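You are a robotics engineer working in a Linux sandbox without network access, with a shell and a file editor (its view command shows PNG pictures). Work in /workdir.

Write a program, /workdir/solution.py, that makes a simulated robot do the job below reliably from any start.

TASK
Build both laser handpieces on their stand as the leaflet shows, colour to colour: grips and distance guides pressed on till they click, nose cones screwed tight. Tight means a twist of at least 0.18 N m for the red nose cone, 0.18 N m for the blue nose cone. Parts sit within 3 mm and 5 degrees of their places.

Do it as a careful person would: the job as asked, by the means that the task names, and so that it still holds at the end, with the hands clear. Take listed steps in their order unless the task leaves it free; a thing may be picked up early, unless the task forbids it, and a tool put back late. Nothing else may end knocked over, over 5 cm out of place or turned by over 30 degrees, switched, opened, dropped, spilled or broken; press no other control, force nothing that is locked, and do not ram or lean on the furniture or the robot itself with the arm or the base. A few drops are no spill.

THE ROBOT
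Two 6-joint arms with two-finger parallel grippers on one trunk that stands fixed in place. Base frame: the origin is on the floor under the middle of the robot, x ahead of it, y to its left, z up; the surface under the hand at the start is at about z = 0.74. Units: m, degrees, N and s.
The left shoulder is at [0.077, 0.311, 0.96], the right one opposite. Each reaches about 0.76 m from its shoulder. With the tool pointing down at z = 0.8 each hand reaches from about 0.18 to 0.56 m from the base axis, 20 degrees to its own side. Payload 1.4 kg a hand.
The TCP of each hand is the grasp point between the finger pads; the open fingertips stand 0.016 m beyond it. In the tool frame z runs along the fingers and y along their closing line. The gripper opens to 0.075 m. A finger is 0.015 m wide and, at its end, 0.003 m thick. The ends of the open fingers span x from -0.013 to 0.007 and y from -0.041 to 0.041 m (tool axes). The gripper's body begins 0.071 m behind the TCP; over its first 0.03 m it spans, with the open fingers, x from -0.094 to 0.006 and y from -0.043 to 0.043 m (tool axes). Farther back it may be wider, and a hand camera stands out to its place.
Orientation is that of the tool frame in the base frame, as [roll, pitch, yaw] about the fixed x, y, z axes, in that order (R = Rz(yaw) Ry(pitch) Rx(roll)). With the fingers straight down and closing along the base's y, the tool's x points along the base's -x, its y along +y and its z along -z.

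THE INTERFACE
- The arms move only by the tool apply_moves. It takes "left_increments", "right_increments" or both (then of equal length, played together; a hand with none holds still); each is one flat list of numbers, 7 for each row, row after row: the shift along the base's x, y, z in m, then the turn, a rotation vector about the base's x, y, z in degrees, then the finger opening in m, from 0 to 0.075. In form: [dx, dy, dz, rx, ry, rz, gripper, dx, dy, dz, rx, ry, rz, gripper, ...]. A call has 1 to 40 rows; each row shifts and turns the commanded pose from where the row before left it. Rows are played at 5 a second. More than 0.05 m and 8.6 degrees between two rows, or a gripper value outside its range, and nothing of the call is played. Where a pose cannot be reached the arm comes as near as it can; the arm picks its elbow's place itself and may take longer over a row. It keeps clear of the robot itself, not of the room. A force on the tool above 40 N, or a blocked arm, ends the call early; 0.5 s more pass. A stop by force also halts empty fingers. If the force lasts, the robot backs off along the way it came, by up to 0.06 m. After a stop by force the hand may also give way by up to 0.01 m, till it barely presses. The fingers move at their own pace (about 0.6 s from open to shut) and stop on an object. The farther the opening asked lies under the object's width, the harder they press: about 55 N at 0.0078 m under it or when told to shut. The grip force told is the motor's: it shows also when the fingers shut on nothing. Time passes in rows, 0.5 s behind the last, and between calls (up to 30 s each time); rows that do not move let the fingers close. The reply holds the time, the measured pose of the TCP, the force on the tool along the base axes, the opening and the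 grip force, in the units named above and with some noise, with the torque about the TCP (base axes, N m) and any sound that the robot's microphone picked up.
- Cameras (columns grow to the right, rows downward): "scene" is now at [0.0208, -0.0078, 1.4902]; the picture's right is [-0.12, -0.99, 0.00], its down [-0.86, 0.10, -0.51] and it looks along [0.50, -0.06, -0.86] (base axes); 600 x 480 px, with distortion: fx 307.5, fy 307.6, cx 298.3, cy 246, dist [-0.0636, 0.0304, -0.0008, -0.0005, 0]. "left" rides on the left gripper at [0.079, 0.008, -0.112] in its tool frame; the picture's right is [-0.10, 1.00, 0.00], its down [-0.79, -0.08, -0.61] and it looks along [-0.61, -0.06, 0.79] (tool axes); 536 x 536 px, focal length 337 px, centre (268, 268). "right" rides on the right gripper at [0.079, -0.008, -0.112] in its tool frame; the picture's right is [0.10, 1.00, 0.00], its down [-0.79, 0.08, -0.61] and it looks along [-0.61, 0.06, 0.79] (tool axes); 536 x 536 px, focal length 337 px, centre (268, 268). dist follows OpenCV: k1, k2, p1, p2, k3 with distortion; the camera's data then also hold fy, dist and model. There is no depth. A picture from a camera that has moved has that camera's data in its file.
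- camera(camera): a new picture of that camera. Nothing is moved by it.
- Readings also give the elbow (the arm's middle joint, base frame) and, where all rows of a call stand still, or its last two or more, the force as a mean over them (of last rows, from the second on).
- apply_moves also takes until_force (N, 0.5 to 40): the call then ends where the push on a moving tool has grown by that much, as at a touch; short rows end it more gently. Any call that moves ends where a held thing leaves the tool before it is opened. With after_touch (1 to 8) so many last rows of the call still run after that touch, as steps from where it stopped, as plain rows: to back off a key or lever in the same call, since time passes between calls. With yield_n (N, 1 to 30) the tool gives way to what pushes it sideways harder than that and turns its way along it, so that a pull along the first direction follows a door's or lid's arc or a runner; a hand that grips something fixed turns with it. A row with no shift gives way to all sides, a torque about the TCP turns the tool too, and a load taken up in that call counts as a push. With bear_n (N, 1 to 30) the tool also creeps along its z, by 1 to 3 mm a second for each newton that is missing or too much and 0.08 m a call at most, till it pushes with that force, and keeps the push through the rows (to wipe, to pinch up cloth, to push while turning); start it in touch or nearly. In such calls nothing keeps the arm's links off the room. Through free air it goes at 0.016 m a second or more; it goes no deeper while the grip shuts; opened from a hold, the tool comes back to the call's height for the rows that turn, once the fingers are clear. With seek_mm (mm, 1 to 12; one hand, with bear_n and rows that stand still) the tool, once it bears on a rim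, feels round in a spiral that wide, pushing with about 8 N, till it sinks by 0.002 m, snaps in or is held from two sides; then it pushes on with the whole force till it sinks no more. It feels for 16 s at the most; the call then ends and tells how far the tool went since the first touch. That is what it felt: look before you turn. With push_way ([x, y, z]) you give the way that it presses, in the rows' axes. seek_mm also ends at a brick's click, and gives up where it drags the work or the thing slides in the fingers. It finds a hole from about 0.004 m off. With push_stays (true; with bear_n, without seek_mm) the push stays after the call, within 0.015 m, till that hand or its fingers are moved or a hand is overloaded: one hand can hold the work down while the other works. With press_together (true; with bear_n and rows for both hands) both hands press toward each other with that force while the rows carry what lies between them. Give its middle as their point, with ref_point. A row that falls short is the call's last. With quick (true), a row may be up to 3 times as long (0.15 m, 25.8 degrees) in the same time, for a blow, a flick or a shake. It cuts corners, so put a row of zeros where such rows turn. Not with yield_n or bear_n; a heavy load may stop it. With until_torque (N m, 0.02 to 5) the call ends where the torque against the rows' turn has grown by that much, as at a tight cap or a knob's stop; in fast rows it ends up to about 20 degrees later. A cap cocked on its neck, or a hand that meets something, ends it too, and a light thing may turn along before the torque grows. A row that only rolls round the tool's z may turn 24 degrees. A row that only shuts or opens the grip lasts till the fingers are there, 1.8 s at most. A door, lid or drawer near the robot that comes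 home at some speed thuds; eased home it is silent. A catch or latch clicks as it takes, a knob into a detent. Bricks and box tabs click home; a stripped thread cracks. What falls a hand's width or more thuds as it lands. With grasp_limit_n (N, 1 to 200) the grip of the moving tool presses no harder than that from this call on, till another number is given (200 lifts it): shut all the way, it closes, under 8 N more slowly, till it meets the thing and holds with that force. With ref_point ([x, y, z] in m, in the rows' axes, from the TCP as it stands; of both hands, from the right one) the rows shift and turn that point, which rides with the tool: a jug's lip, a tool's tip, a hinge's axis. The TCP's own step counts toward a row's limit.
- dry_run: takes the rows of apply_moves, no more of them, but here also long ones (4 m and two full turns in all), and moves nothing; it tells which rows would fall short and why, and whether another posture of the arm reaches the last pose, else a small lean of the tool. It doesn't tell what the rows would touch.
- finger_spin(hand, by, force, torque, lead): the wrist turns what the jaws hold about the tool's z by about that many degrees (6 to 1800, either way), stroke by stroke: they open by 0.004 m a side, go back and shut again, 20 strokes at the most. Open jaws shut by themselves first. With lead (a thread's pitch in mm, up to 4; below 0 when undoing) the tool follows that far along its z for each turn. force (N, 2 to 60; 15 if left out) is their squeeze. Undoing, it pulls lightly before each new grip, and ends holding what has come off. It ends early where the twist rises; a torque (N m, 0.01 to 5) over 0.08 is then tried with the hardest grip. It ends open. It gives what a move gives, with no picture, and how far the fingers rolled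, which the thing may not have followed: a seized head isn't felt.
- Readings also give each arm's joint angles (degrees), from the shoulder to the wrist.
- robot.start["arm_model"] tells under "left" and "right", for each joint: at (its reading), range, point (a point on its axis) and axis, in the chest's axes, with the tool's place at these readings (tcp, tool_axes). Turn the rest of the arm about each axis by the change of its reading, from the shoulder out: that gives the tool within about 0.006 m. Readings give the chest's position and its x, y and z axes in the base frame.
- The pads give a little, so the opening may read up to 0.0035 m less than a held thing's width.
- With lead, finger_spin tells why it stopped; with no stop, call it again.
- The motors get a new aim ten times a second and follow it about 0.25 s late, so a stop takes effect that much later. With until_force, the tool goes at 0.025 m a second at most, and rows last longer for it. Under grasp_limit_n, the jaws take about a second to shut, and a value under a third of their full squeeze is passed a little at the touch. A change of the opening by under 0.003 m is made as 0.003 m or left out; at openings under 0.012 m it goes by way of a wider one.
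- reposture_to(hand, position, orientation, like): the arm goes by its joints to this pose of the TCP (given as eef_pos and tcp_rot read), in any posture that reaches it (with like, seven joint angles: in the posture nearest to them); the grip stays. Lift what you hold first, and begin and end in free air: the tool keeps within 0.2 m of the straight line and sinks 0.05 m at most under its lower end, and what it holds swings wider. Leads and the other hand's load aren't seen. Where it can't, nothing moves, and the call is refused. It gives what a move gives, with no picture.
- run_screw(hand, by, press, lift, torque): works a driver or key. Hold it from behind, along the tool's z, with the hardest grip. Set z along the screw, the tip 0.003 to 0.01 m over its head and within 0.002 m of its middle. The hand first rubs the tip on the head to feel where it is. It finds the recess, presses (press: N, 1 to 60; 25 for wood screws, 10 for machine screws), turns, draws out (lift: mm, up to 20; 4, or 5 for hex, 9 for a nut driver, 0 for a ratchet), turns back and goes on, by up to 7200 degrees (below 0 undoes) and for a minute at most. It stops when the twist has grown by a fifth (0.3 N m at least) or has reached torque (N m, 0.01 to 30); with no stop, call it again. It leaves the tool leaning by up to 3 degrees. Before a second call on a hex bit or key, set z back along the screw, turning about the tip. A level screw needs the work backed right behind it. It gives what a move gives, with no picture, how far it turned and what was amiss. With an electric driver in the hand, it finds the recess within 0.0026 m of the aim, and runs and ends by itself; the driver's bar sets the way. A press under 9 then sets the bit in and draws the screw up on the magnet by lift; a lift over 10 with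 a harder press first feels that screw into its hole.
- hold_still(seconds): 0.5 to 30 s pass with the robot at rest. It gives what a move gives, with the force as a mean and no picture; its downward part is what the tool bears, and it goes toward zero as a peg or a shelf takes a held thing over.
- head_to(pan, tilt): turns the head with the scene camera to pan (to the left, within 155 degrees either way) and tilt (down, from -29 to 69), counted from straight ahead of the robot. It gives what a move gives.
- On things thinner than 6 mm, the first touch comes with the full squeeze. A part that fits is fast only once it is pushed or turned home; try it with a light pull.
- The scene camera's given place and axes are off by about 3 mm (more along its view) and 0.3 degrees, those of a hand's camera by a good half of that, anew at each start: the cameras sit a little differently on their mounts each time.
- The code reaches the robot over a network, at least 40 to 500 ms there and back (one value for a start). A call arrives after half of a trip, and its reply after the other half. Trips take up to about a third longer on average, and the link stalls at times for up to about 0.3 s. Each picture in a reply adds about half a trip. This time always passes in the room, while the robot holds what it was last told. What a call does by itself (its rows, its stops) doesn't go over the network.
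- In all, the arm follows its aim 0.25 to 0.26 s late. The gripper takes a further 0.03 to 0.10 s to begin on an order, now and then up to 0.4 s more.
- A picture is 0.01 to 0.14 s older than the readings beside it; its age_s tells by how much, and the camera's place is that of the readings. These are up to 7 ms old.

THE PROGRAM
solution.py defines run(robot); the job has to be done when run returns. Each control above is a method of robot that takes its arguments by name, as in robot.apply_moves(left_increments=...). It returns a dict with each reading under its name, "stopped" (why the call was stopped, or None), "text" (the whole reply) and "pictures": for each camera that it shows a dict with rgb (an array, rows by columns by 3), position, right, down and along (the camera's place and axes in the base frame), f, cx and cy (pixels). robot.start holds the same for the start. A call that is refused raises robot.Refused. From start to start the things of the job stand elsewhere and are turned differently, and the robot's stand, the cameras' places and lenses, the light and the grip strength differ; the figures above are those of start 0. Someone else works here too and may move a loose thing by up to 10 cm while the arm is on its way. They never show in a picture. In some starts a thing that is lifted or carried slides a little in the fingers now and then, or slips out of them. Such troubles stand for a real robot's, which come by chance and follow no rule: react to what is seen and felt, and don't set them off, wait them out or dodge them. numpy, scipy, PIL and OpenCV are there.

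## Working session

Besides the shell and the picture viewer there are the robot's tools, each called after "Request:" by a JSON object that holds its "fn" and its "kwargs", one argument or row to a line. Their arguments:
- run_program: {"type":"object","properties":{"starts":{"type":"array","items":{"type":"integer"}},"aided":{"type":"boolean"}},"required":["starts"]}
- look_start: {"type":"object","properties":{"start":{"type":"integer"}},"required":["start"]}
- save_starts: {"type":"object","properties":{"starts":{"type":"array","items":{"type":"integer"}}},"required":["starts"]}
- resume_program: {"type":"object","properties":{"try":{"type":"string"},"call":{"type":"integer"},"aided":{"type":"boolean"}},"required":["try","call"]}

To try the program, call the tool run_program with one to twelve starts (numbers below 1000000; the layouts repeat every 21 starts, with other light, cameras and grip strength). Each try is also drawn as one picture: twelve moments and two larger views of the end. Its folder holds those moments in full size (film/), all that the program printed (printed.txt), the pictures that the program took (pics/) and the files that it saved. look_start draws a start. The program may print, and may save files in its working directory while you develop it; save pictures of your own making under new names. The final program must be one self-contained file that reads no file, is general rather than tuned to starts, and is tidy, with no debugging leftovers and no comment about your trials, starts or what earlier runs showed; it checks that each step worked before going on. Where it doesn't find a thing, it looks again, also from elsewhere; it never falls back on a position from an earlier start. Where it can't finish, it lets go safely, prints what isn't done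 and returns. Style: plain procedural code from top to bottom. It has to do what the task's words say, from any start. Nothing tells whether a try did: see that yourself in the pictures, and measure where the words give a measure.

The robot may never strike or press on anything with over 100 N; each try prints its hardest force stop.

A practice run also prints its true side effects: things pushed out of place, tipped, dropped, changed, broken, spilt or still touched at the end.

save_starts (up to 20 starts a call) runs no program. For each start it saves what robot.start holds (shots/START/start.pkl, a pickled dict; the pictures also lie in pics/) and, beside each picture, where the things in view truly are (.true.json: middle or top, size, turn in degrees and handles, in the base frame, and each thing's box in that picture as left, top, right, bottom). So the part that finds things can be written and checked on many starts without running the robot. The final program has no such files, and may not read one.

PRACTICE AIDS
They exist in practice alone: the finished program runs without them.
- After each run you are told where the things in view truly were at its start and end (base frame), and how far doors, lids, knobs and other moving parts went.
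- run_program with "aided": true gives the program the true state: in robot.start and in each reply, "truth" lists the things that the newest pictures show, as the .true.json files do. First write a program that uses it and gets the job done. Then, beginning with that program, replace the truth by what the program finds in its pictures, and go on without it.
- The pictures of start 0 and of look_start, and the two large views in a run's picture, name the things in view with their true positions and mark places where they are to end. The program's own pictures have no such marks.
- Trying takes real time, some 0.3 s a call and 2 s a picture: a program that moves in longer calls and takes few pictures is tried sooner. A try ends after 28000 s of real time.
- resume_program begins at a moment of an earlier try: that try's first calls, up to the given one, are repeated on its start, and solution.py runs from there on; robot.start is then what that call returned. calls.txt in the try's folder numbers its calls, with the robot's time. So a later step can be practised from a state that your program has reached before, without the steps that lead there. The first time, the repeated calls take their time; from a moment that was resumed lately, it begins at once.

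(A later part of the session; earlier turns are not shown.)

Request:
{"fn": "run_program", "kwargs": {
  "starts": [1,3,5,6,9,11,12,14,16,19],
  "aided": true
}}

```text
start 1: the program ran to its end; ended at 81 s after 70 calls; force stops 0; side effects: none; picture: runs/008_start1/film.png
truly, at the start (base frame, m): handpiece stand middle [0.533, 0.013, 0.762], turned -61.0 degrees; red focus lens middle [0.48, -0.195, 0.757], turned -90.0 degrees; tip lens middle [0.525, -0.215, 0.752], turned -90.0 degrees; blue focus lens middle [0.48, -0.285, 0.757], turned -90.0 degrees; tip lens middle [0.525, -0.265, 0.752], turned -90.0 degrees; red handpiece grip middle [0.565, 0.221, 0.792], turned -92.0 degrees; red nose cone middle [0.487, 0.313, 0.77], turned -92.0 degrees; red distance guide middle [0.57, -0.298, 0.771], turned -90.0 degrees; blue handpiece grip middle [0.567, 0.311, 0.792], turned -92.0 degrees; blue nose cone middle [0.485, 0.223, 0.77], turned -92.0 degrees; blue distance guide middle [0.57, -0.182, 0.771], turned -90.0 degrees; grip tray middle [0.526, 0.267, 0.747], turned -92.0 degrees; optics tray middle [0.525, -0.24, 0.747], turned -90.0 degrees
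truly, at the end (base frame, m): handpiece stand middle [0.533, 0.013, 0.762], turned -61.0 degrees; red focus lens middle [0.48, -0.195, 0.757], turned -90.0 degrees; tip lens middle [0.525, -0.215, 0.752], turned -90.0 degrees; blue focus lens middle [0.48, -0.285, 0.757], turned -90.0 degrees; tip lens middle [0.525, -0.265, 0.752], turned -90.0 degrees; red handpiece grip middle [0.565, 0.221, 0.792], turned -92.0 degrees; red nose cone middle [0.487, 0.313, 0.77], turned -92.0 degrees; red distance guide middle [0.57, -0.298, 0.771], turned -90.0 degrees; blue handpiece grip middle [0.567, 0.311, 0.792], turned -92.0 degrees; blue nose cone middle [0.485, 0.223, 0.77], turned -92.0 degrees; blue distance guide middle [0.57, -0.182, 0.771], turned -90.0 degrees; optics tray middle [0.525, -0.24, 0.747], turned -90.0 degrees; grip tray middle [0.526, 0.267, 0.747], turned -92.0 degrees

start 3: the program ran to its end; ended at 107 s after 70 calls; force stops 0; side effects: none; picture: runs/008_start3/film.png
truly, at the start (base frame, m): handpiece stand middle [0.446, 0.066, 0.762], turned -76.0 degrees; red focus lens middle [0.48, -0.145, 0.757], turned -90.0 degrees; tip lens middle [0.525, -0.165, 0.752], turned -90.0 degrees; blue focus lens middle [0.48, -0.235, 0.757], turned -90.0 degrees; tip lens middle [0.525, -0.215, 0.752], turned -90.0 degrees; red handpiece grip middle [0.565, 0.286, 0.792], turned -88.0 degrees; red nose cone middle [0.483, 0.374, 0.77], turned -88.0 degrees; red distance guide middle [0.57, -0.248, 0.771], turned -90.0 degrees; blue handpiece grip middle [0.563, 0.376, 0.792], turned -88.0 degrees; blue nose cone middle [0.485, 0.284, 0.77], turned -88.0 degrees; blue distance guide middle [0.57, -0.132, 0.771],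 turned -90.0 degrees; grip tray middle [0.524, 0.33, 0.747], turned -88.0 degrees; optics tray middle [0.525, -0.19, 0.747], turned -90.0 degrees
truly, at the end (base frame, m): handpiece stand middle [0.446, 0.066, 0.762], turned -76.0 degrees; red focus lens middle [0.48, -0.145, 0.757], turned -90.0 degrees; tip lens middle [0.525, -0.165, 0.752], turned -90.0 degrees; blue focus lens middle [0.48, -0.235, 0.757], turned -90.0 degrees; tip lens middle [0.525, -0.215, 0.752], turned -90.0 degrees; red handpiece grip middle [0.565, 0.286, 0.792], turned -88.0 degrees; red nose cone middle [0.483, 0.374, 0.77], turned -88.0 degrees; red distance guide middle [0.57, -0.248, 0.771], turned -90.0 degrees; blue handpiece grip middle [0.563, 0.376, 0.792], turned -88.0 degrees; blue nose cone middle [0.485, 0.284, 0.77], turned -88.0 degrees; blue distance guide middle [0.57, -0.132, 0.771], turned -90.0 degrees; optics tray middle [0.525, -0.19, 0.747], turned -90.0 degrees; grip tray middle [0.524, 0.33, 0.747], turned -88.0 degrees

start 5: the program ran to its end; ended at 112 s after 70 calls; force stops 0; side effects: none; picture: runs/008_start5/film.png
truly, at the start (base frame, m): handpiece stand middle [0.439, 0.146, 0.762], turned 30.0 degrees; red focus lens middle [0.48, -0.095, 0.757], turned -90.0 degrees; tip lens middle [0.525, -0.115, 0.752], turned -90.0 degrees; blue focus lens middle [0.48, -0.185, 0.757], turned -90.0 degrees; tip lens middle [0.525, -0.165, 0.752], turned -90.0 degrees; red handpiece grip middle [0.581, 0.345, 0.792], turned -85.0 degrees; red nose cone middle [0.494, 0.429, 0.77], turned -85.0 degrees; red distance guide middle [0.57, -0.198, 0.771], turned -90.0 degrees; blue handpiece grip middle [0.574, 0.435, 0.792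], turned -85.0 degrees; blue nose cone middle [0.502, 0.339, 0.77], turned -85.0 degrees; blue distance guide middle [0.57, -0.082, 0.771], turned -90.0 degrees; grip tray middle [0.538, 0.387, 0.747], turned -85.0 degrees; optics tray middle [0.525, -0.14, 0.747], turned -90.0 degrees
truly, at the end (base frame, m): handpiece stand middle [0.439, 0.146, 0.762], turned 30.0 degrees; red focus lens middle [0.48, -0.095, 0.757], turned -90.0 degrees; tip lens middle [0.525, -0.115, 0.752], turned -90.0 degrees; blue focus lens middle [0.48, -0.185, 0.757], turned -90.0 degrees; tip lens middle [0.525, -0.165, 0.752], turned -90.0 degrees; red handpiece grip middle [0.581, 0.345, 0.792], turned -85.0 degrees; red nose cone middle [0.494, 0.429, 0.77], turned -85.0 degrees; red distance guide middle [0.57, -0.198, 0.771], turned -90.0 degrees; blue handpiece grip middle [0.574, 0.435, 0.792], turned -85.0 degrees; blue nose cone middle [0.502, 0.339, 0.77], turned -85.0 degrees; blue distance guide middle [0.57, -0.082, 0.771], turned -90.0 degrees; optics tray middle [0.525, -0.14, 0.747], turned -90.0 degrees; grip tray middle [0.538, 0.387, 0.747], turned -85.0 degrees

start 6: the program ran to its end; ended at 93 s after 70 calls; force stops 0; side effects: none; picture: runs/008_start6/film.png
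truly, at the start (base frame, m): handpiece stand middle [0.493, -0.038, 0.762], turned -91.0 degrees; red focus lens middle [0.43, -0.245, 0.757], turned -90.0 degrees; tip lens middle [0.475, -0.265, 0.752], turned -90.0 degrees; blue focus lens middle [0.43, -0.335, 0.757], turned -90.0 degrees; tip lens middle [0.475, -0.315, 0.752], turned -90.0 degrees; red handpiece grip middle [0.518, 0.181, 0.792], turned -89.0 degrees; red nose cone middle [0.437, 0.27, 0.77], turned -89.0 degrees; red distance guide middle [0.52, -0.348, 0.771], turned -90.0 degrees; blue handpiece grip middle [0.517, 0.271, 0.792], turned -89.0 degrees; blue nose cone middle [0.438, 0.18, 0.77], turned -89.0 degrees; blue distance guide middle [0.52, -0.232, 0.771], turned -90.0 degrees; optics tray middle [0.475, -0.29, 0.747], turned -90.0 degrees; grip tray middle [0.478, 0.225, 0.747], turned -89.0 degrees; handpiece leaflet middle [0.704, -0.019, 0.873], turned -85.0 degrees
truly, at the end (base frame, m): handpiece stand middle [0.493, -0.038, 0.762], turned -91.0 degrees; red focus lens middle [0.43, -0.245, 0.757], turned -90.0 degrees; tip lens middle [0.475, -0.265, 0.752], turned -90.0 degrees; blue focus lens middle [0.43, -0.335, 0.757], turned -90.0 degrees; tip lens middle [0.475, -0.315, 0.752], turned -90.0 degrees; red handpiece grip middle [0.518, 0.181, 0.792], turned -89.0 degrees; red nose cone middle [0.437, 0.27, 0.77], turned -89.0 degrees; red distance guide middle [0.52, -0.348, 0.771], turned -90.0 degrees; blue handpiece grip middle [0.517, 0.271, 0.792], turned -89.0 degrees; blue nose cone middle [0.438, 0.18, 0.77], turned -89.0 degrees; blue distance guide middle [0.52, -0.232, 0.771], turned -90.0 degrees; optics tray middle [0.475, -0.29, 0.747], turned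 -90.0 degrees; grip tray middle [0.478, 0.225, 0.747], turned -89.0 degrees

start 9: the program ran to its end; ended at 116 s after 70 calls; force stops 0; side effects: none; picture: runs/008_start9/film.png
truly, at the start (base frame, m): handpiece stand middle [0.5, -0.033, 0.762], turned 59.0 degrees; red focus lens middle [0.43, -0.245, 0.757], turned -90.0 degrees; blue focus lens middle [0.43, -0.335, 0.757], turned -90.0 degrees; red handpiece grip middle [0.515, 0.165, 0.792], turned -90.0 degrees; red nose cone middle [0.435, 0.255, 0.77], turned -90.0 degrees; red distance guide middle [0.52, -0.348, 0.771], turned -90.0 degrees; blue handpiece grip middle [0.515, 0.255, 0.792], turned -90.0 degrees; blue nose cone middle [0.435, 0.165, 0.77], turned -90.0 degrees; blue distance guide middle [0.52, -0.232, 0.771], turned -90.0 degrees; optics tray middle [0.475, -0.29, 0.747], turned -90.0 degrees; grip tray middle [0.475, 0.21, 0.747], turned -90.0 degrees
truly, at the end (base frame, m): handpiece stand middle [0.5, -0.033, 0.762], turned 59.0 degrees; red focus lens middle [0.43, -0.245, 0.757], turned -90.0 degrees; tip lens middle [0.475, -0.265, 0.752], turned -90.0 degrees; blue focus lens middle [0.43, -0.335, 0.757], turned -90.0 degrees; tip lens middle [0.475, -0.315, 0.752], turned -90.0 degrees; red handpiece grip middle [0.515, 0.165, 0.792], turned -90.0 degrees; red nose cone middle [0.435, 0.255, 0.77], turned -90.0 degrees; red distance guide middle [0.52, -0.348, 0.771], turned -90.0 degrees; blue handpiece grip middle [0.515, 0.255, 0.792], turned -90.0 degrees; blue nose cone middle [0.435, 0.165, 0.77], turned -90.0 degrees; blue distance guide middle [0.52, -0.232, 0.771], turned -90.0 degrees; optics tray middle [0.475, -0.29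, 0.747], turned -90.0 degrees; grip tray middle [0.475, 0.21, 0.747], turned -90.0 degrees

start 11: the program ran to its end; ended at 86 s after 70 calls; force stops 0; side effects: none; picture: runs/008_start11/film.png
truly, at the start (base frame, m): handpiece stand middle [0.455, 0.1, 0.762], turned 162.0 degrees; red focus lens middle [0.479, -0.112, 0.757], turned -83.0 degrees; tip lens middle [0.526, -0.127, 0.752], turned -83.0 degrees; blue focus lens middle [0.49, -0.201, 0.757], turned -83.0 degrees; tip lens middle [0.532, -0.176, 0.752], turned -83.0 degrees; red handpiece grip middle [0.568, 0.338, 0.792], turned -88.0 degrees; red nose cone middle [0.484, 0.424, 0.77], turned -88.0 degrees; red distance guide middle [0.581, -0.204, 0.771], turned -83.0 degrees; blue handpiece grip middle [0.564, 0.428, 0.792], turned -88.0 degrees; blue nose cone middle [0.488, 0.334, 0.77], turned -88.0 degrees; blue distance guide middle [0.567, -0.088, 0.771], turned -83.0 degrees; optics tray middle [0.529, -0.151, 0.747], turned -83.0 degrees; grip tray middle [0.526, 0.381, 0.747], turned -88.0 degrees
truly, at the end (base frame, m): handpiece stand middle [0.455, 0.1, 0.762], turned 162.0 degrees; red focus lens middle [0.479, -0.112, 0.757], turned -83.0 degrees; tip lens middle [0.526, -0.127, 0.752], turned -83.0 degrees; blue focus lens middle [0.49, -0.201, 0.757], turned -83.0 degrees; tip lens middle [0.532, -0.176, 0.752], turned -83.0 degrees; red handpiece grip middle [0.568, 0.338, 0.792], turned -88.0 degrees; red nose cone middle [0.484, 0.424, 0.77], turned -88.0 degrees; red distance guide middle [0.581, -0.204, 0.771], turned -83.0 degrees; blue handpiece grip middle [0.564, 0.428, 0.792], turned -88.0 degrees; blue nose cone middle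 [0.488, 0.334, 0.77], turned -88.0 degrees; blue distance guide middle [0.567, -0.088, 0.771], turned -83.0 degrees; optics tray middle [0.529, -0.151, 0.747], turned -83.0 degrees; grip tray middle [0.526, 0.381, 0.747], turned -88.0 degrees

start 12: the program ran to its end; ended at 86 s after 70 calls; force stops 0; side effects: none; picture: runs/008_start12/film.png
truly, at the start (base frame, m): handpiece stand middle [0.487, -0.082, 0.762], turned 107.0 degrees; red focus lens middle [0.43, -0.295, 0.757], turned -90.0 degrees; tip lens middle [0.475, -0.315, 0.752], turned -90.0 degrees; blue focus lens middle [0.43, -0.385, 0.757], turned -90.0 degrees; tip lens middle [0.475, -0.365, 0.752], turned -90.0 degrees; red handpiece grip middle [0.515, 0.115, 0.792], turned -90.0 degrees; red nose cone middle [0.435, 0.205, 0.77], turned -90.0 degrees; red distance guide middle [0.52, -0.398, 0.771], turned -90.0 degrees; blue handpiece grip middle [0.515, 0.205, 0.792], turned -90.0 degrees; blue nose cone middle [0.435, 0.115, 0.77], turned -90.0 degrees; blue distance guide middle [0.52, -0.282, 0.771], turned -90.0 degrees; optics tray middle [0.475, -0.34, 0.747], turned -90.0 degrees; grip tray middle [0.475, 0.16, 0.747], turned -90.0 degrees; handpiece leaflet middle [0.739, -0.158, 0.873], turned -82.0 degrees
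truly, at the end (base frame, m): handpiece stand middle [0.487, -0.082, 0.762], turned 107.0 degrees; red focus lens middle [0.43, -0.295, 0.757], turned -90.0 degrees; tip lens middle [0.475, -0.315, 0.752], turned -90.0 degrees; blue focus lens middle [0.43, -0.385, 0.757], turned -90.0 degrees; tip lens middle [0.475, -0.365, 0.752], turned -90.0 degrees; red handpiece grip middle [0.515, 0.115, 0.792], turned -90.0 degrees; red nose cone middle [0.435, 0.205, 0.77], turned -90.0 degrees; red distance guide middle [0.52, -0.398, 0.771], turned -90.0 degrees; blue handpiece grip middle [0.515, 0.205, 0.792], turned -90.0 degrees; blue nose cone middle [0.435, 0.115, 0.77], turned -90.0 degrees; blue distance guide middle [0.52, -0.282, 0.771], turned -90.0 degrees; optics tray middle [0.475, -0.34, 0.747], turned -90.0 degrees; grip tray middle [0.475, 0.16, 0.747], turned -90.0 degrees; handpiece leaflet middle [0.739, -0.158, 0.873], turned -82.0 degrees

start 14: the program ran to its end; ended at 84 s after 70 calls; force stops 0; side effects: none; picture: runs/008_start14/film.png
truly, at the start (base frame, m): handpiece stand middle [0.46, 0.05, 0.762], turned -57.0 degrees; red focus lens middle [0.43, -0.145, 0.757], turned -90.0 degrees; tip lens middle [0.475, -0.165, 0.752], turned -90.0 degrees; blue focus lens middle [0.43, -0.235, 0.757], turned -90.0 degrees; tip lens middle [0.475, -0.215, 0.752], turned -90.0 degrees; red handpiece grip middle [0.526, 0.31, 0.792], turned -77.0 degrees; red nose cone middle [0.428, 0.378, 0.77], turned -77.0 degrees; red distance guide middle [0.52, -0.248, 0.771], turned -90.0 degrees; blue handpiece grip middle [0.506, 0.397, 0.792], turned -77.0 degrees; blue nose cone middle [0.449, 0.291, 0.77], turned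 -77.0 degrees; blue distance guide middle [0.52, -0.132, 0.771], turned -90.0 degrees; grip tray middle [0.477, 0.344, 0.747], turned -77.0 degrees; optics tray middle [0.475, -0.19, 0.747], turned -90.0 degrees
truly, at the end (base frame, m): handpiece stand middle [0.46, 0.05, 0.762], turned -57.0 degrees; red focus lens middle [0.43, -0.145, 0.757], turned -90.0 degrees; tip lens middle [0.475, -0.165, 0.752], turned -90.0 degrees; blue focus lens middle [0.43, -0.235, 0.757], turned -90.0 degrees; tip lens middle [0.475, -0.215, 0.752], turned -90.0 degrees; red handpiece grip middle [0.526, 0.31, 0.792], turned -77.0 degrees; red nose cone middle [0.428, 0.378, 0.77], turned -77.0 degrees; red distance guide middle [0.52, -0.248, 0.771], turned -90.0 degrees; blue handpiece grip middle [0.506, 0.397, 0.792], turned -77.0 degrees; blue nose cone middle [0.449, 0.291, 0.77], turned -77.0 degrees; blue distance guide middle [0.52, -0.132, 0.771], turned -90.0 degrees; optics tray middle [0.475, -0.19, 0.747], turned -90.0 degrees; grip tray middle [0.477, 0.344, 0.747], turned -77.0 degrees

start 16: the program ran to its end; ended at 81 s after 70 calls; force stops 0; side effects: none; picture: runs/008_start16/film.png
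truly, at the start (base frame, m): handpiece stand middle [0.514, -0.142, 0.762], turned -12.0 degrees; red focus lens middle [0.48, -0.349, 0.757], turned -89.0 degrees; tip lens middle [0.525, -0.368, 0.752], turned -89.0 degrees; blue focus lens middle [0.482, -0.439, 0.757], turned -89.0 degrees; tip lens middle [0.526, -0.418, 0.752], turned -89.0 degrees; red handpiece grip middle [0.567, 0.065, 0.792], turned -91.0 degrees; red nose cone middle [0.489, 0.157, 0.77], turned -91.0 degrees; red distance guide middle [0.572, -0.45, 0.771], turned -89.0 degrees; blue handpiece grip middle [0.569, 0.155, 0.792], turned -91.0 degrees; blue nose cone middle [0.487, 0.067, 0.77], turned -91.0 degrees; blue distance guide middle [0.569, -0.334, 0.771], turned -89.0 degrees; optics tray middle [0.526, -0.393, 0.747], turned -89.0 degrees; grip tray middle [0.528, 0.111, 0.747], turned -91.0 degrees
truly, at the end (base frame, m): handpiece stand middle [0.514, -0.142, 0.762], turned -12.0 degrees; red focus lens middle [0.48, -0.349, 0.757], turned -89.0 degrees; tip lens middle [0.525, -0.368, 0.752], turned -89.0 degrees; blue focus lens middle [0.482, -0.439, 0.757], turned -89.0 degrees; red handpiece grip middle [0.567, 0.065, 0.792], turned -91.0 degrees; red nose cone middle [0.489, 0.157, 0.77], turned -91.0 degrees; blue handpiece grip middle [0.569, 0.155, 0.792], turned -91.0 degrees; blue nose cone middle [0.487, 0.067, 0.77], turned -91.0 degrees; blue distance guide middle [0.569, -0.334, 0.771], turned -89.0 degrees; optics tray middle [0.526, -0.393, 0.747], turned -89.0 degrees; grip tray middle [0.528, 0.111, 0.747], turned -91.0 degrees

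start 19: the program ran to its end; ended at 99 s after 70 calls; force stops 0; side effects: none; picture: runs/008_start19/film.png
truly, at the start (base frame, m): handpiece stand middle [0.524, 0.04, 0.762], turned 11.0 degrees; blue focus lens middle [0.48, -0.285, 0.757], turned -90.0 degrees; red nose cone middle [0.486, 0.326, 0.77], turned -95.0 degrees; red distance guide middle [0.57, -0.298, 0.771], turned -90.0 degrees; blue handpiece grip middle [0.566, 0.319, 0.792], turned -95.0 degrees; blue distance guide middle [0.57, -0.182, 0.771], turned -90.0 degrees; grip tray middle [0.522, 0.278, 0.747], turned -95.0 degrees; optics tray middle [0.525, -0.24, 0.747], turned -90.0 degrees
truly, at the end (base frame, m): handpiece stand middle [0.524, 0.04, 0.762], turned 11.0 degrees; red focus lens middle [0.48, -0.195, 0.757], turned -90.0 degrees; tip lens middle [0.525, -0.215, 0.752], turned -90.0 degrees; blue focus lens middle [0.48, -0.285, 0.757], turned -90.0 degrees; tip lens middle [0.525, -0.265, 0.752], turned -90.0 degrees; red handpiece grip middle [0.558, 0.229, 0.792], turned -95.0 degrees; red nose cone middle [0.486, 0.326, 0.77], turned -95.0 degrees; red distance guide middle [0.57, -0.298, 0.771], turned -90.0 degrees; blue handpiece grip middle [0.566, 0.319, 0.792], turned -95.0 degrees; blue nose cone middle [0.478, 0.236, 0.77], turned -95.0 degrees; blue distance guide middle [0.57, -0.182, 0.771], turned -90.0 degrees; optics tray middle [0.525, -0.24, 0.747], turned -90.0 degrees; grip tray middle [0.522, 0.278, 0.747], turned -95.0 degrees
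```

```bash
cd /workdir && ls -la . src dev runs && cat src/a_base.py
```

```text
.:
total 48
drwxr-xr-x  8 agent agent  4096 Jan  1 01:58 .
drwxr-xr-x 22 root  root   4096 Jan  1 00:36 ..
drwxr-xr-x  2 agent agent  4096 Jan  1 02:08 dev
drwxr-xr-x  2 agent agent  4096 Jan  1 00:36 pics
drwxr-xr-x 22 agent agent  4096 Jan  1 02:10 runs
drwxr-xr-x 32 agent agent  4096 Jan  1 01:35 shots
-rw-r--r--  1 agent agent 14724 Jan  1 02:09 solution.py
drwxr-xr-x  2 agent agent  4096 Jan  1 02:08 src
drwxr-xr-x  3 agent agent  4096 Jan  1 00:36 start0

dev:
total 129808
drwxr-xr-x 2 agent agent     4096 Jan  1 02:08 .
drwxr-xr-x 8 agent agent     4096 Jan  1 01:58 ..
-rw-r--r-- 1 agent agent     4566 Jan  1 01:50 ba.py
-rw-r--r-- 1 agent agent 44299055 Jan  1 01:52 ba0.pkl
-rw-r--r-- 1 agent agent 44290945 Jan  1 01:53 ba21.pkl
-rw-r--r-- 1 agent agent 44296559 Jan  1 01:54 ba42.pkl
-rw-r--r-- 1 agent agent     1999 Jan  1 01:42 kin.py
-rw-r--r-- 1 agent agent     2164 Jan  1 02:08 lib.py
-rw-r--r-- 1 agent agent     1043 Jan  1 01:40 mont.py

runs:
total 88
drwxr-xr-x 22 agent agent 4096 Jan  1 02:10 .
drwxr-xr-x  8 agent agent 4096 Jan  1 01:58 ..
drwxr-xr-x  3 agent agent 4096 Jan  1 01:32 002_start1
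drwxr-xr-x  4 agent agent 4096 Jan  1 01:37 004_start0
drwxr-xr-x  4 agent agent 4096 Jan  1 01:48 005_start0
drwxr-xr-x  4 agent agent 4096 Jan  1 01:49 005_start21
drwxr-xr-x  4 agent agent 4096 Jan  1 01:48 005_start42
drwxr-xr-x  4 agent agent 4096 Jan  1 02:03 006_start0
drwxr-xr-x  4 agent agent 4096 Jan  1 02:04 006_start2
drwxr-xr-x  4 agent agent 4096 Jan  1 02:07 007_start0
drwxr-xr-x  4 agent agent 4096 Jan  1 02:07 007_start2
drwxr-xr-x  4 agent agent 4096 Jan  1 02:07 007_start7
drwxr-xr-x  4 agent agent 4096 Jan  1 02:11 008_start1
drwxr-xr-x  4 agent agent 4096 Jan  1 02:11 008_start11
drwxr-xr-x  4 agent agent 4096 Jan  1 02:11 008_start12
drwxr-xr-x  4 agent agent 4096 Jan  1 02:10 008_start14
drwxr-xr-x  4 agent agent 4096 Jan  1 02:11 008_start16
drwxr-xr-x  4 agent agent 4096 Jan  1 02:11 008_start19
drwxr-xr-x  4 agent agent 4096 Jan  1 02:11 008_start3
drwxr-xr-x  4 agent agent 4096 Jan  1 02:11 008_start5
drwxr-xr-x  4 agent agent 4096 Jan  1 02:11 008_start6
drwxr-xr-x  4 agent agent 4096 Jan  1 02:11 008_start9

src:
total 32
drwxr-xr-x 2 agent agent  4096 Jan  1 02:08 .
drwxr-xr-x 8 agent agent  4096 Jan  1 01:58 ..
-rw-r--r-- 1 agent agent 10146 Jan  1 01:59 a_base.py
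-rw-r--r-- 1 agent agent  3067 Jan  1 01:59 b_move.py
-rw-r--r-- 1 agent agent  6227 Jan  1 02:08 c_see.py
import itertools
from types import SimpleNamespace as Record

import cv2
import numpy as np
from scipy.spatial.transform import Rotation

HANDS = ("left", "right")
SIDE = {"left": 1, "right": -1}
OTHER = {"left": "right", "right": "left"}
UP = np.array([0.0, 0.0, 1.0])
MM = 0.001
OPEN = 0.075
JOINTS = [0, 1, 3, 4, 5, 6]                                # the third reading is a dummy


# ---------------------------------------------------------------- geometry

def unit(v):
    return v / np.linalg.norm(v, axis=-1, keepdims=True)


def turn(vector):
    """Rotation matrix of a rotation vector (radians)."""
    return cv2.Rodrigues(np.asarray(vector, float))[0]


def turn_of(matrix):
    return Rotation.from_matrix(matrix).as_rotvec()


def tool_axes(yaw, pitch):
    """Fingers that close level, head for `yaw` and are raised by `pitch` from straight down (degrees)."""
    return turn(np.radians(yaw) * UP) @ turn([0, -np.radians(pitch), 0]) @ np.diag([-1.0, 1.0, -1.0])


def heading(v):
    return np.degrees(np.arctan2(v[1], v[0]))


def level(yaw):
    return np.array([np.cos(np.radians(yaw)), np.sin(np.radians(yaw)), 0.0])


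# ---------------------------------------------------------------- arm model

PLAY = np.radians([0.15, 0.0, 0.0, 0.0, 0.06, 0.04])       # gear play of the joints that gravity does not load
STICK = np.radians([0.38, 0.70, 0.70, 0.65, 0.45, 0.35])   # how far a motor stays behind its command
SAG = np.radians([0.0, 0.045, 0.15, 0.25, 0.4, 0.0])       # bend per N m of weight
LINK_KG = np.array([1.47, 0.98, 0.47, 0.4, 0.7])


def make_arm(start, hand):
    model = start["arm_model"][hand]
    chest = np.array(start["chest position"])
    arm = Record(hand=hand, at=np.radians(model["at"])[JOINTS], range=np.radians(model["range"])[JOINTS],
                 points=np.array(model["point"])[JOINTS] + chest, axes=unit(np.array(model["axis"])[JOINTS]),
                 tcp=np.array(model["tcp"]) + chest,
                 tool=Rotation.from_matrix(np.array(model["tool_axes"]).T).as_matrix(),
                 offset=np.zeros(6), mount=np.zeros(6), play=np.zeros(6), slack=np.zeros(6), grip=OPEN)
    arm.q = read_joints(arm, start)
    position, axes = forward(arm, arm.q)[:2]
    picture = start["pictures"][hand]
    arm.eye = axes.T @ (picture["position"] - position)
    arm.eye_axes = axes.T @ picture_axes(picture)
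    return arm


def picture_axes(picture):
    return Rotation.from_matrix(np.array([picture["right"], picture["down"], picture["along"]]).T).as_matrix()


def forward(arm, q):
    """Tool position and axes, Jacobian and joint points at the joint angles q."""
    rotation, shift, points, axes = np.eye(3), np.zeros(3), [], []
    for point, axis, angle in zip(arm.points, arm.axes, q - arm.at):
        points.append(rotation @ point + shift)
        axes.append(rotation @ axis)
        step = turn(axes[-1] * angle)
        rotation, shift = step @ rotation, step @ (shift - points[-1]) + points[-1]
    position, points, axes = rotation @ arm.tcp + shift, np.array(points), np.array(axes)
    return position, rotation @ arm.tool, np.vstack([np.cross(axes, position - points).T, axes.T]), points


def inverse(arm, position, axes, q):
    """Joint angles near q for a tool pose, and how far they miss it."""
    weight = np.array([1, 1, 1, 0.2, 0.2, 0.2])
    for _ in range(40):
        p, r, jacobian, _ = forward(arm, q)
        miss = weight * np.r_[position - p, turn_of(axes @ r.T)]
        if np.linalg.norm(miss) < 1e-6:
            break
        jacobian = weight[:, None] * jacobian
        step = np.linalg.solve(jacobian.T @ jacobian + 1e-5 * np.eye(6), jacobian.T @ miss)
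        q = q + step * min(1, 0.3 / np.abs(step).max())
    return q, np.linalg.norm(miss)


def read_joints(arm, reply):
    """Motor angles from the rounded joint and pose readings together."""
    q = np.radians(reply[arm.hand + "_joint angles"])[JOINTS]
    axes = Rotation.from_euler("xyz", reply[arm.hand + "_tcp_rot"], degrees=True).as_matrix()
    p, r, jacobian, _ = forward(arm, q)
    weight = np.array([10, 10, 10, 1, 1, 1])
    miss = weight * np.r_[reply[arm.hand + "_eef_pos"] - p, turn_of(axes @ r.T)]
    jacobian = weight[:, None] * jacobian
    return q + np.linalg.solve(jacobian.T @ jacobian + np.eye(6), jacobian.T @ miss)


def bend(arm, q):
    """What the links truly stand at beyond the motor angles q: zero offsets and sag."""
    position, _, jacobian, points = forward(arm, q)
    masses = np.array([(points[1] + points[2]) / 2, (points[2] + points[3]) / 2, (points[3] + points[4]) / 2,
                       points[5], (points[5] + position) / 2])
    torque = [jacobian[3:, j] @ np.cross(LINK_KG[max(j - 1, 0):] @ (masses[max(j - 1, 0):] - points[j]), -9.81 * UP)
              for j in range(6)]
    return arm.offset + SAG * (np.array(torque) - [0, 7.4, 5.8, 0.8, 0, 0])


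def tool_pose(arm):
    """Where the tool truly is."""
    return forward(arm, arm.q + bend(arm, arm.q) + arm.play)[:2]


def motors_for(arm, position, axes, q=None):
    """Motor angles that truly bring the tool to a pose, and the least room (degrees) left to a joint's end."""
    q, miss = inverse(arm, position, axes, arm.q if q is None else q)
    q = q - bend(arm, q - arm.offset)
    room = np.degrees(np.minimum(q - arm.range[:, 0], arm.range[:, 1] - q)).min()
    return q, (room if miss < 1e-4 else -90.0)


def place_view(arm, view, extra=0.0):
    """Sets the true place and axes of a hand camera's view from the motor angles that it was taken at."""
    view.tool, view.tool_axes, view.jacobian, _ = forward(arm, view.q + bend(arm, view.q) + view.play + extra)
    view.eye = view.tool + view.tool_axes @ (arm.eye + arm.mount[:3])
    view.axes = view.tool_axes @ turn(arm.mount[3:]) @ arm.eye_axes


def make_view(arm, picture):
    view = Record(hand=arm.hand, rgb=picture["rgb"], f=picture["f"], play=arm.play.copy(), grip=arm.grip,
                  centre=np.array([picture["cx"], picture["cy"]]) - 0.5)
    axes = picture_axes(picture) @ arm.eye_axes.T
    view.q = inverse(arm, picture["position"] - axes @ arm.eye, axes, arm.q)[0]
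    place_view(arm, view)
    return view


def project(view, points):
    local = (points - view.eye) @ view.axes
    return view.centre + view.f * local[..., :2] / np.maximum(local[..., 2:], 0.01)


def camera_rays(view, pixels):
    pixels = np.asarray(pixels, float)
    return unit(np.concatenate([(pixels - view.centre) / view.f, np.ones(pixels.shape[:-1] + (1,))], -1))


# ---------------------------------------------------------------- calibration

def match_views(views):
    """Pairs of rays (camera axes) that show the same spot of the room in two views."""
    sift, found = cv2.SIFT_create(1200, contrastThreshold=0.02), []
    for view in views:
        free = cv2.erode(np.uint8(~hand_mask(view)), np.ones((11, 11), np.uint8))
        spots, marks = sift.detectAndCompute(cv2.cvtColor(view.rgb, cv2.COLOR_RGB2GRAY), free)
        found.append((camera_rays(view, np.reshape([s.pt for s in spots], (-1, 2))),
                      unit(np.sqrt(marks)) if spots else np.zeros((0, 128))))
    pairs = []
    for (i, (rays_i, marks_i)), (j, (rays_j, marks_j)) in itertools.combinations(enumerate(found), 2):
        if min(len(marks_i), len(marks_j)) < 10:
            continue
        distance = np.sqrt(np.maximum(2 - 2 * marks_i @ marks_j.T, 0))
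        best, two = distance.argmin(1), np.partition(distance, 1, axis=1)[:, :2]
        good = np.flatnonzero((two[:, 0] < 0.75 * two[:, 1]) & (distance.argmin(0)[best] == np.arange(len(best))))
        if len(good) >= 12:
            pairs += [np.r_[i, j, rays_i[k], rays_j[best[k]]] for k in good[np.argsort(two[good, 0])[:120]]]
    pairs = np.array(pairs).reshape(-1, 8)
    return pairs[:, 0].astype(int), pairs[:, 1].astype(int), pairs[:, 2:5], pairs[:, 5:]


def ray_miss(eye_a, a, eye_b, b):
    """The angles by which pairs of rays miss each other."""
    base = eye_b - eye_a
    return np.sum(base * np.cross(a, b), 1) / np.sqrt(np.sum(np.cross(base, a) ** 2 + np.cross(base, b) ** 2, 1) + 1e-9)


def calibrate(arms, views):
    """Finds the joints' zero offsets and the cameras' seats at which all views agree.

    Returns for each view how many of its matches agree."""
    first, second, rays_a, rays_b = match_views(views)
    spread = np.r_[np.tile(np.r_[np.radians([2.5] * 6), [1.2 * MM] * 3, np.radians([0.15] * 3)], 2),
                   np.radians([0.06] * 6 * len(views))]
    x = np.zeros(len(spread))
    for tolerance in np.r_[np.geomspace(30, 0.6, 24), [0.6] * 6] / views[0].f:
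        chain = np.zeros((len(views), 6, len(x)))
        for k, view in enumerate(views):
            arm, at, own = arms[view.hand], 12 * HANDS.index(view.hand), 24 + 6 * k
            arm.offset, arm.mount = x[at:at + 6].copy(), x[at + 6:at + 12].copy()
            place_view(arm, view, x[own:own + 6])
            moved = view.jacobian.copy()
            moved[:3] += np.cross(moved[3:].T, view.eye - view.tool).T
            chain[k, :, at:at + 6] = chain[k, :, own:own + 6] = moved
            chain[k, :3, at + 6:at + 9] = chain[k, 3:, at + 9:at + 12] = view.tool_axes
        eyes, axes = np.array([v.eye for v in views]), np.array([v.axes for v in views])
        state = [eyes[first], np.einsum("nij,nj->ni", axes[first], rays_a),
                 eyes[second], np.einsum("nij,nj->ni", axes[second], rays_b)]
        miss, slopes = ray_miss(*state), []
        for slot, nudge in itertools.product(range(4), 1e-6 * np.eye(3)):
            nudged = list(state)
            nudged[slot] = state[slot] + (np.cross(nudge, state[slot]) if slot % 2 else nudge)
            slopes.append((ray_miss(*nudged) - miss) / 1e-6)
        jacobian = np.einsum("kn,nkx->nx", slopes[:6], chain[first]) + np.einsum("kn,nkx->nx", slopes[6:], chain[second])
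        weighted = jacobian.T / (1 + (miss / tolerance) ** 2) ** 2 / tolerance ** 2
        x -= np.linalg.solve(weighted @ jacobian + np.diag(spread ** -2), weighted @ miss + x / spread ** 2)
    agree = np.abs(miss) < 1.5 * tolerance
    return np.bincount(np.r_[first[agree], second[agree]], minlength=len(views))
```

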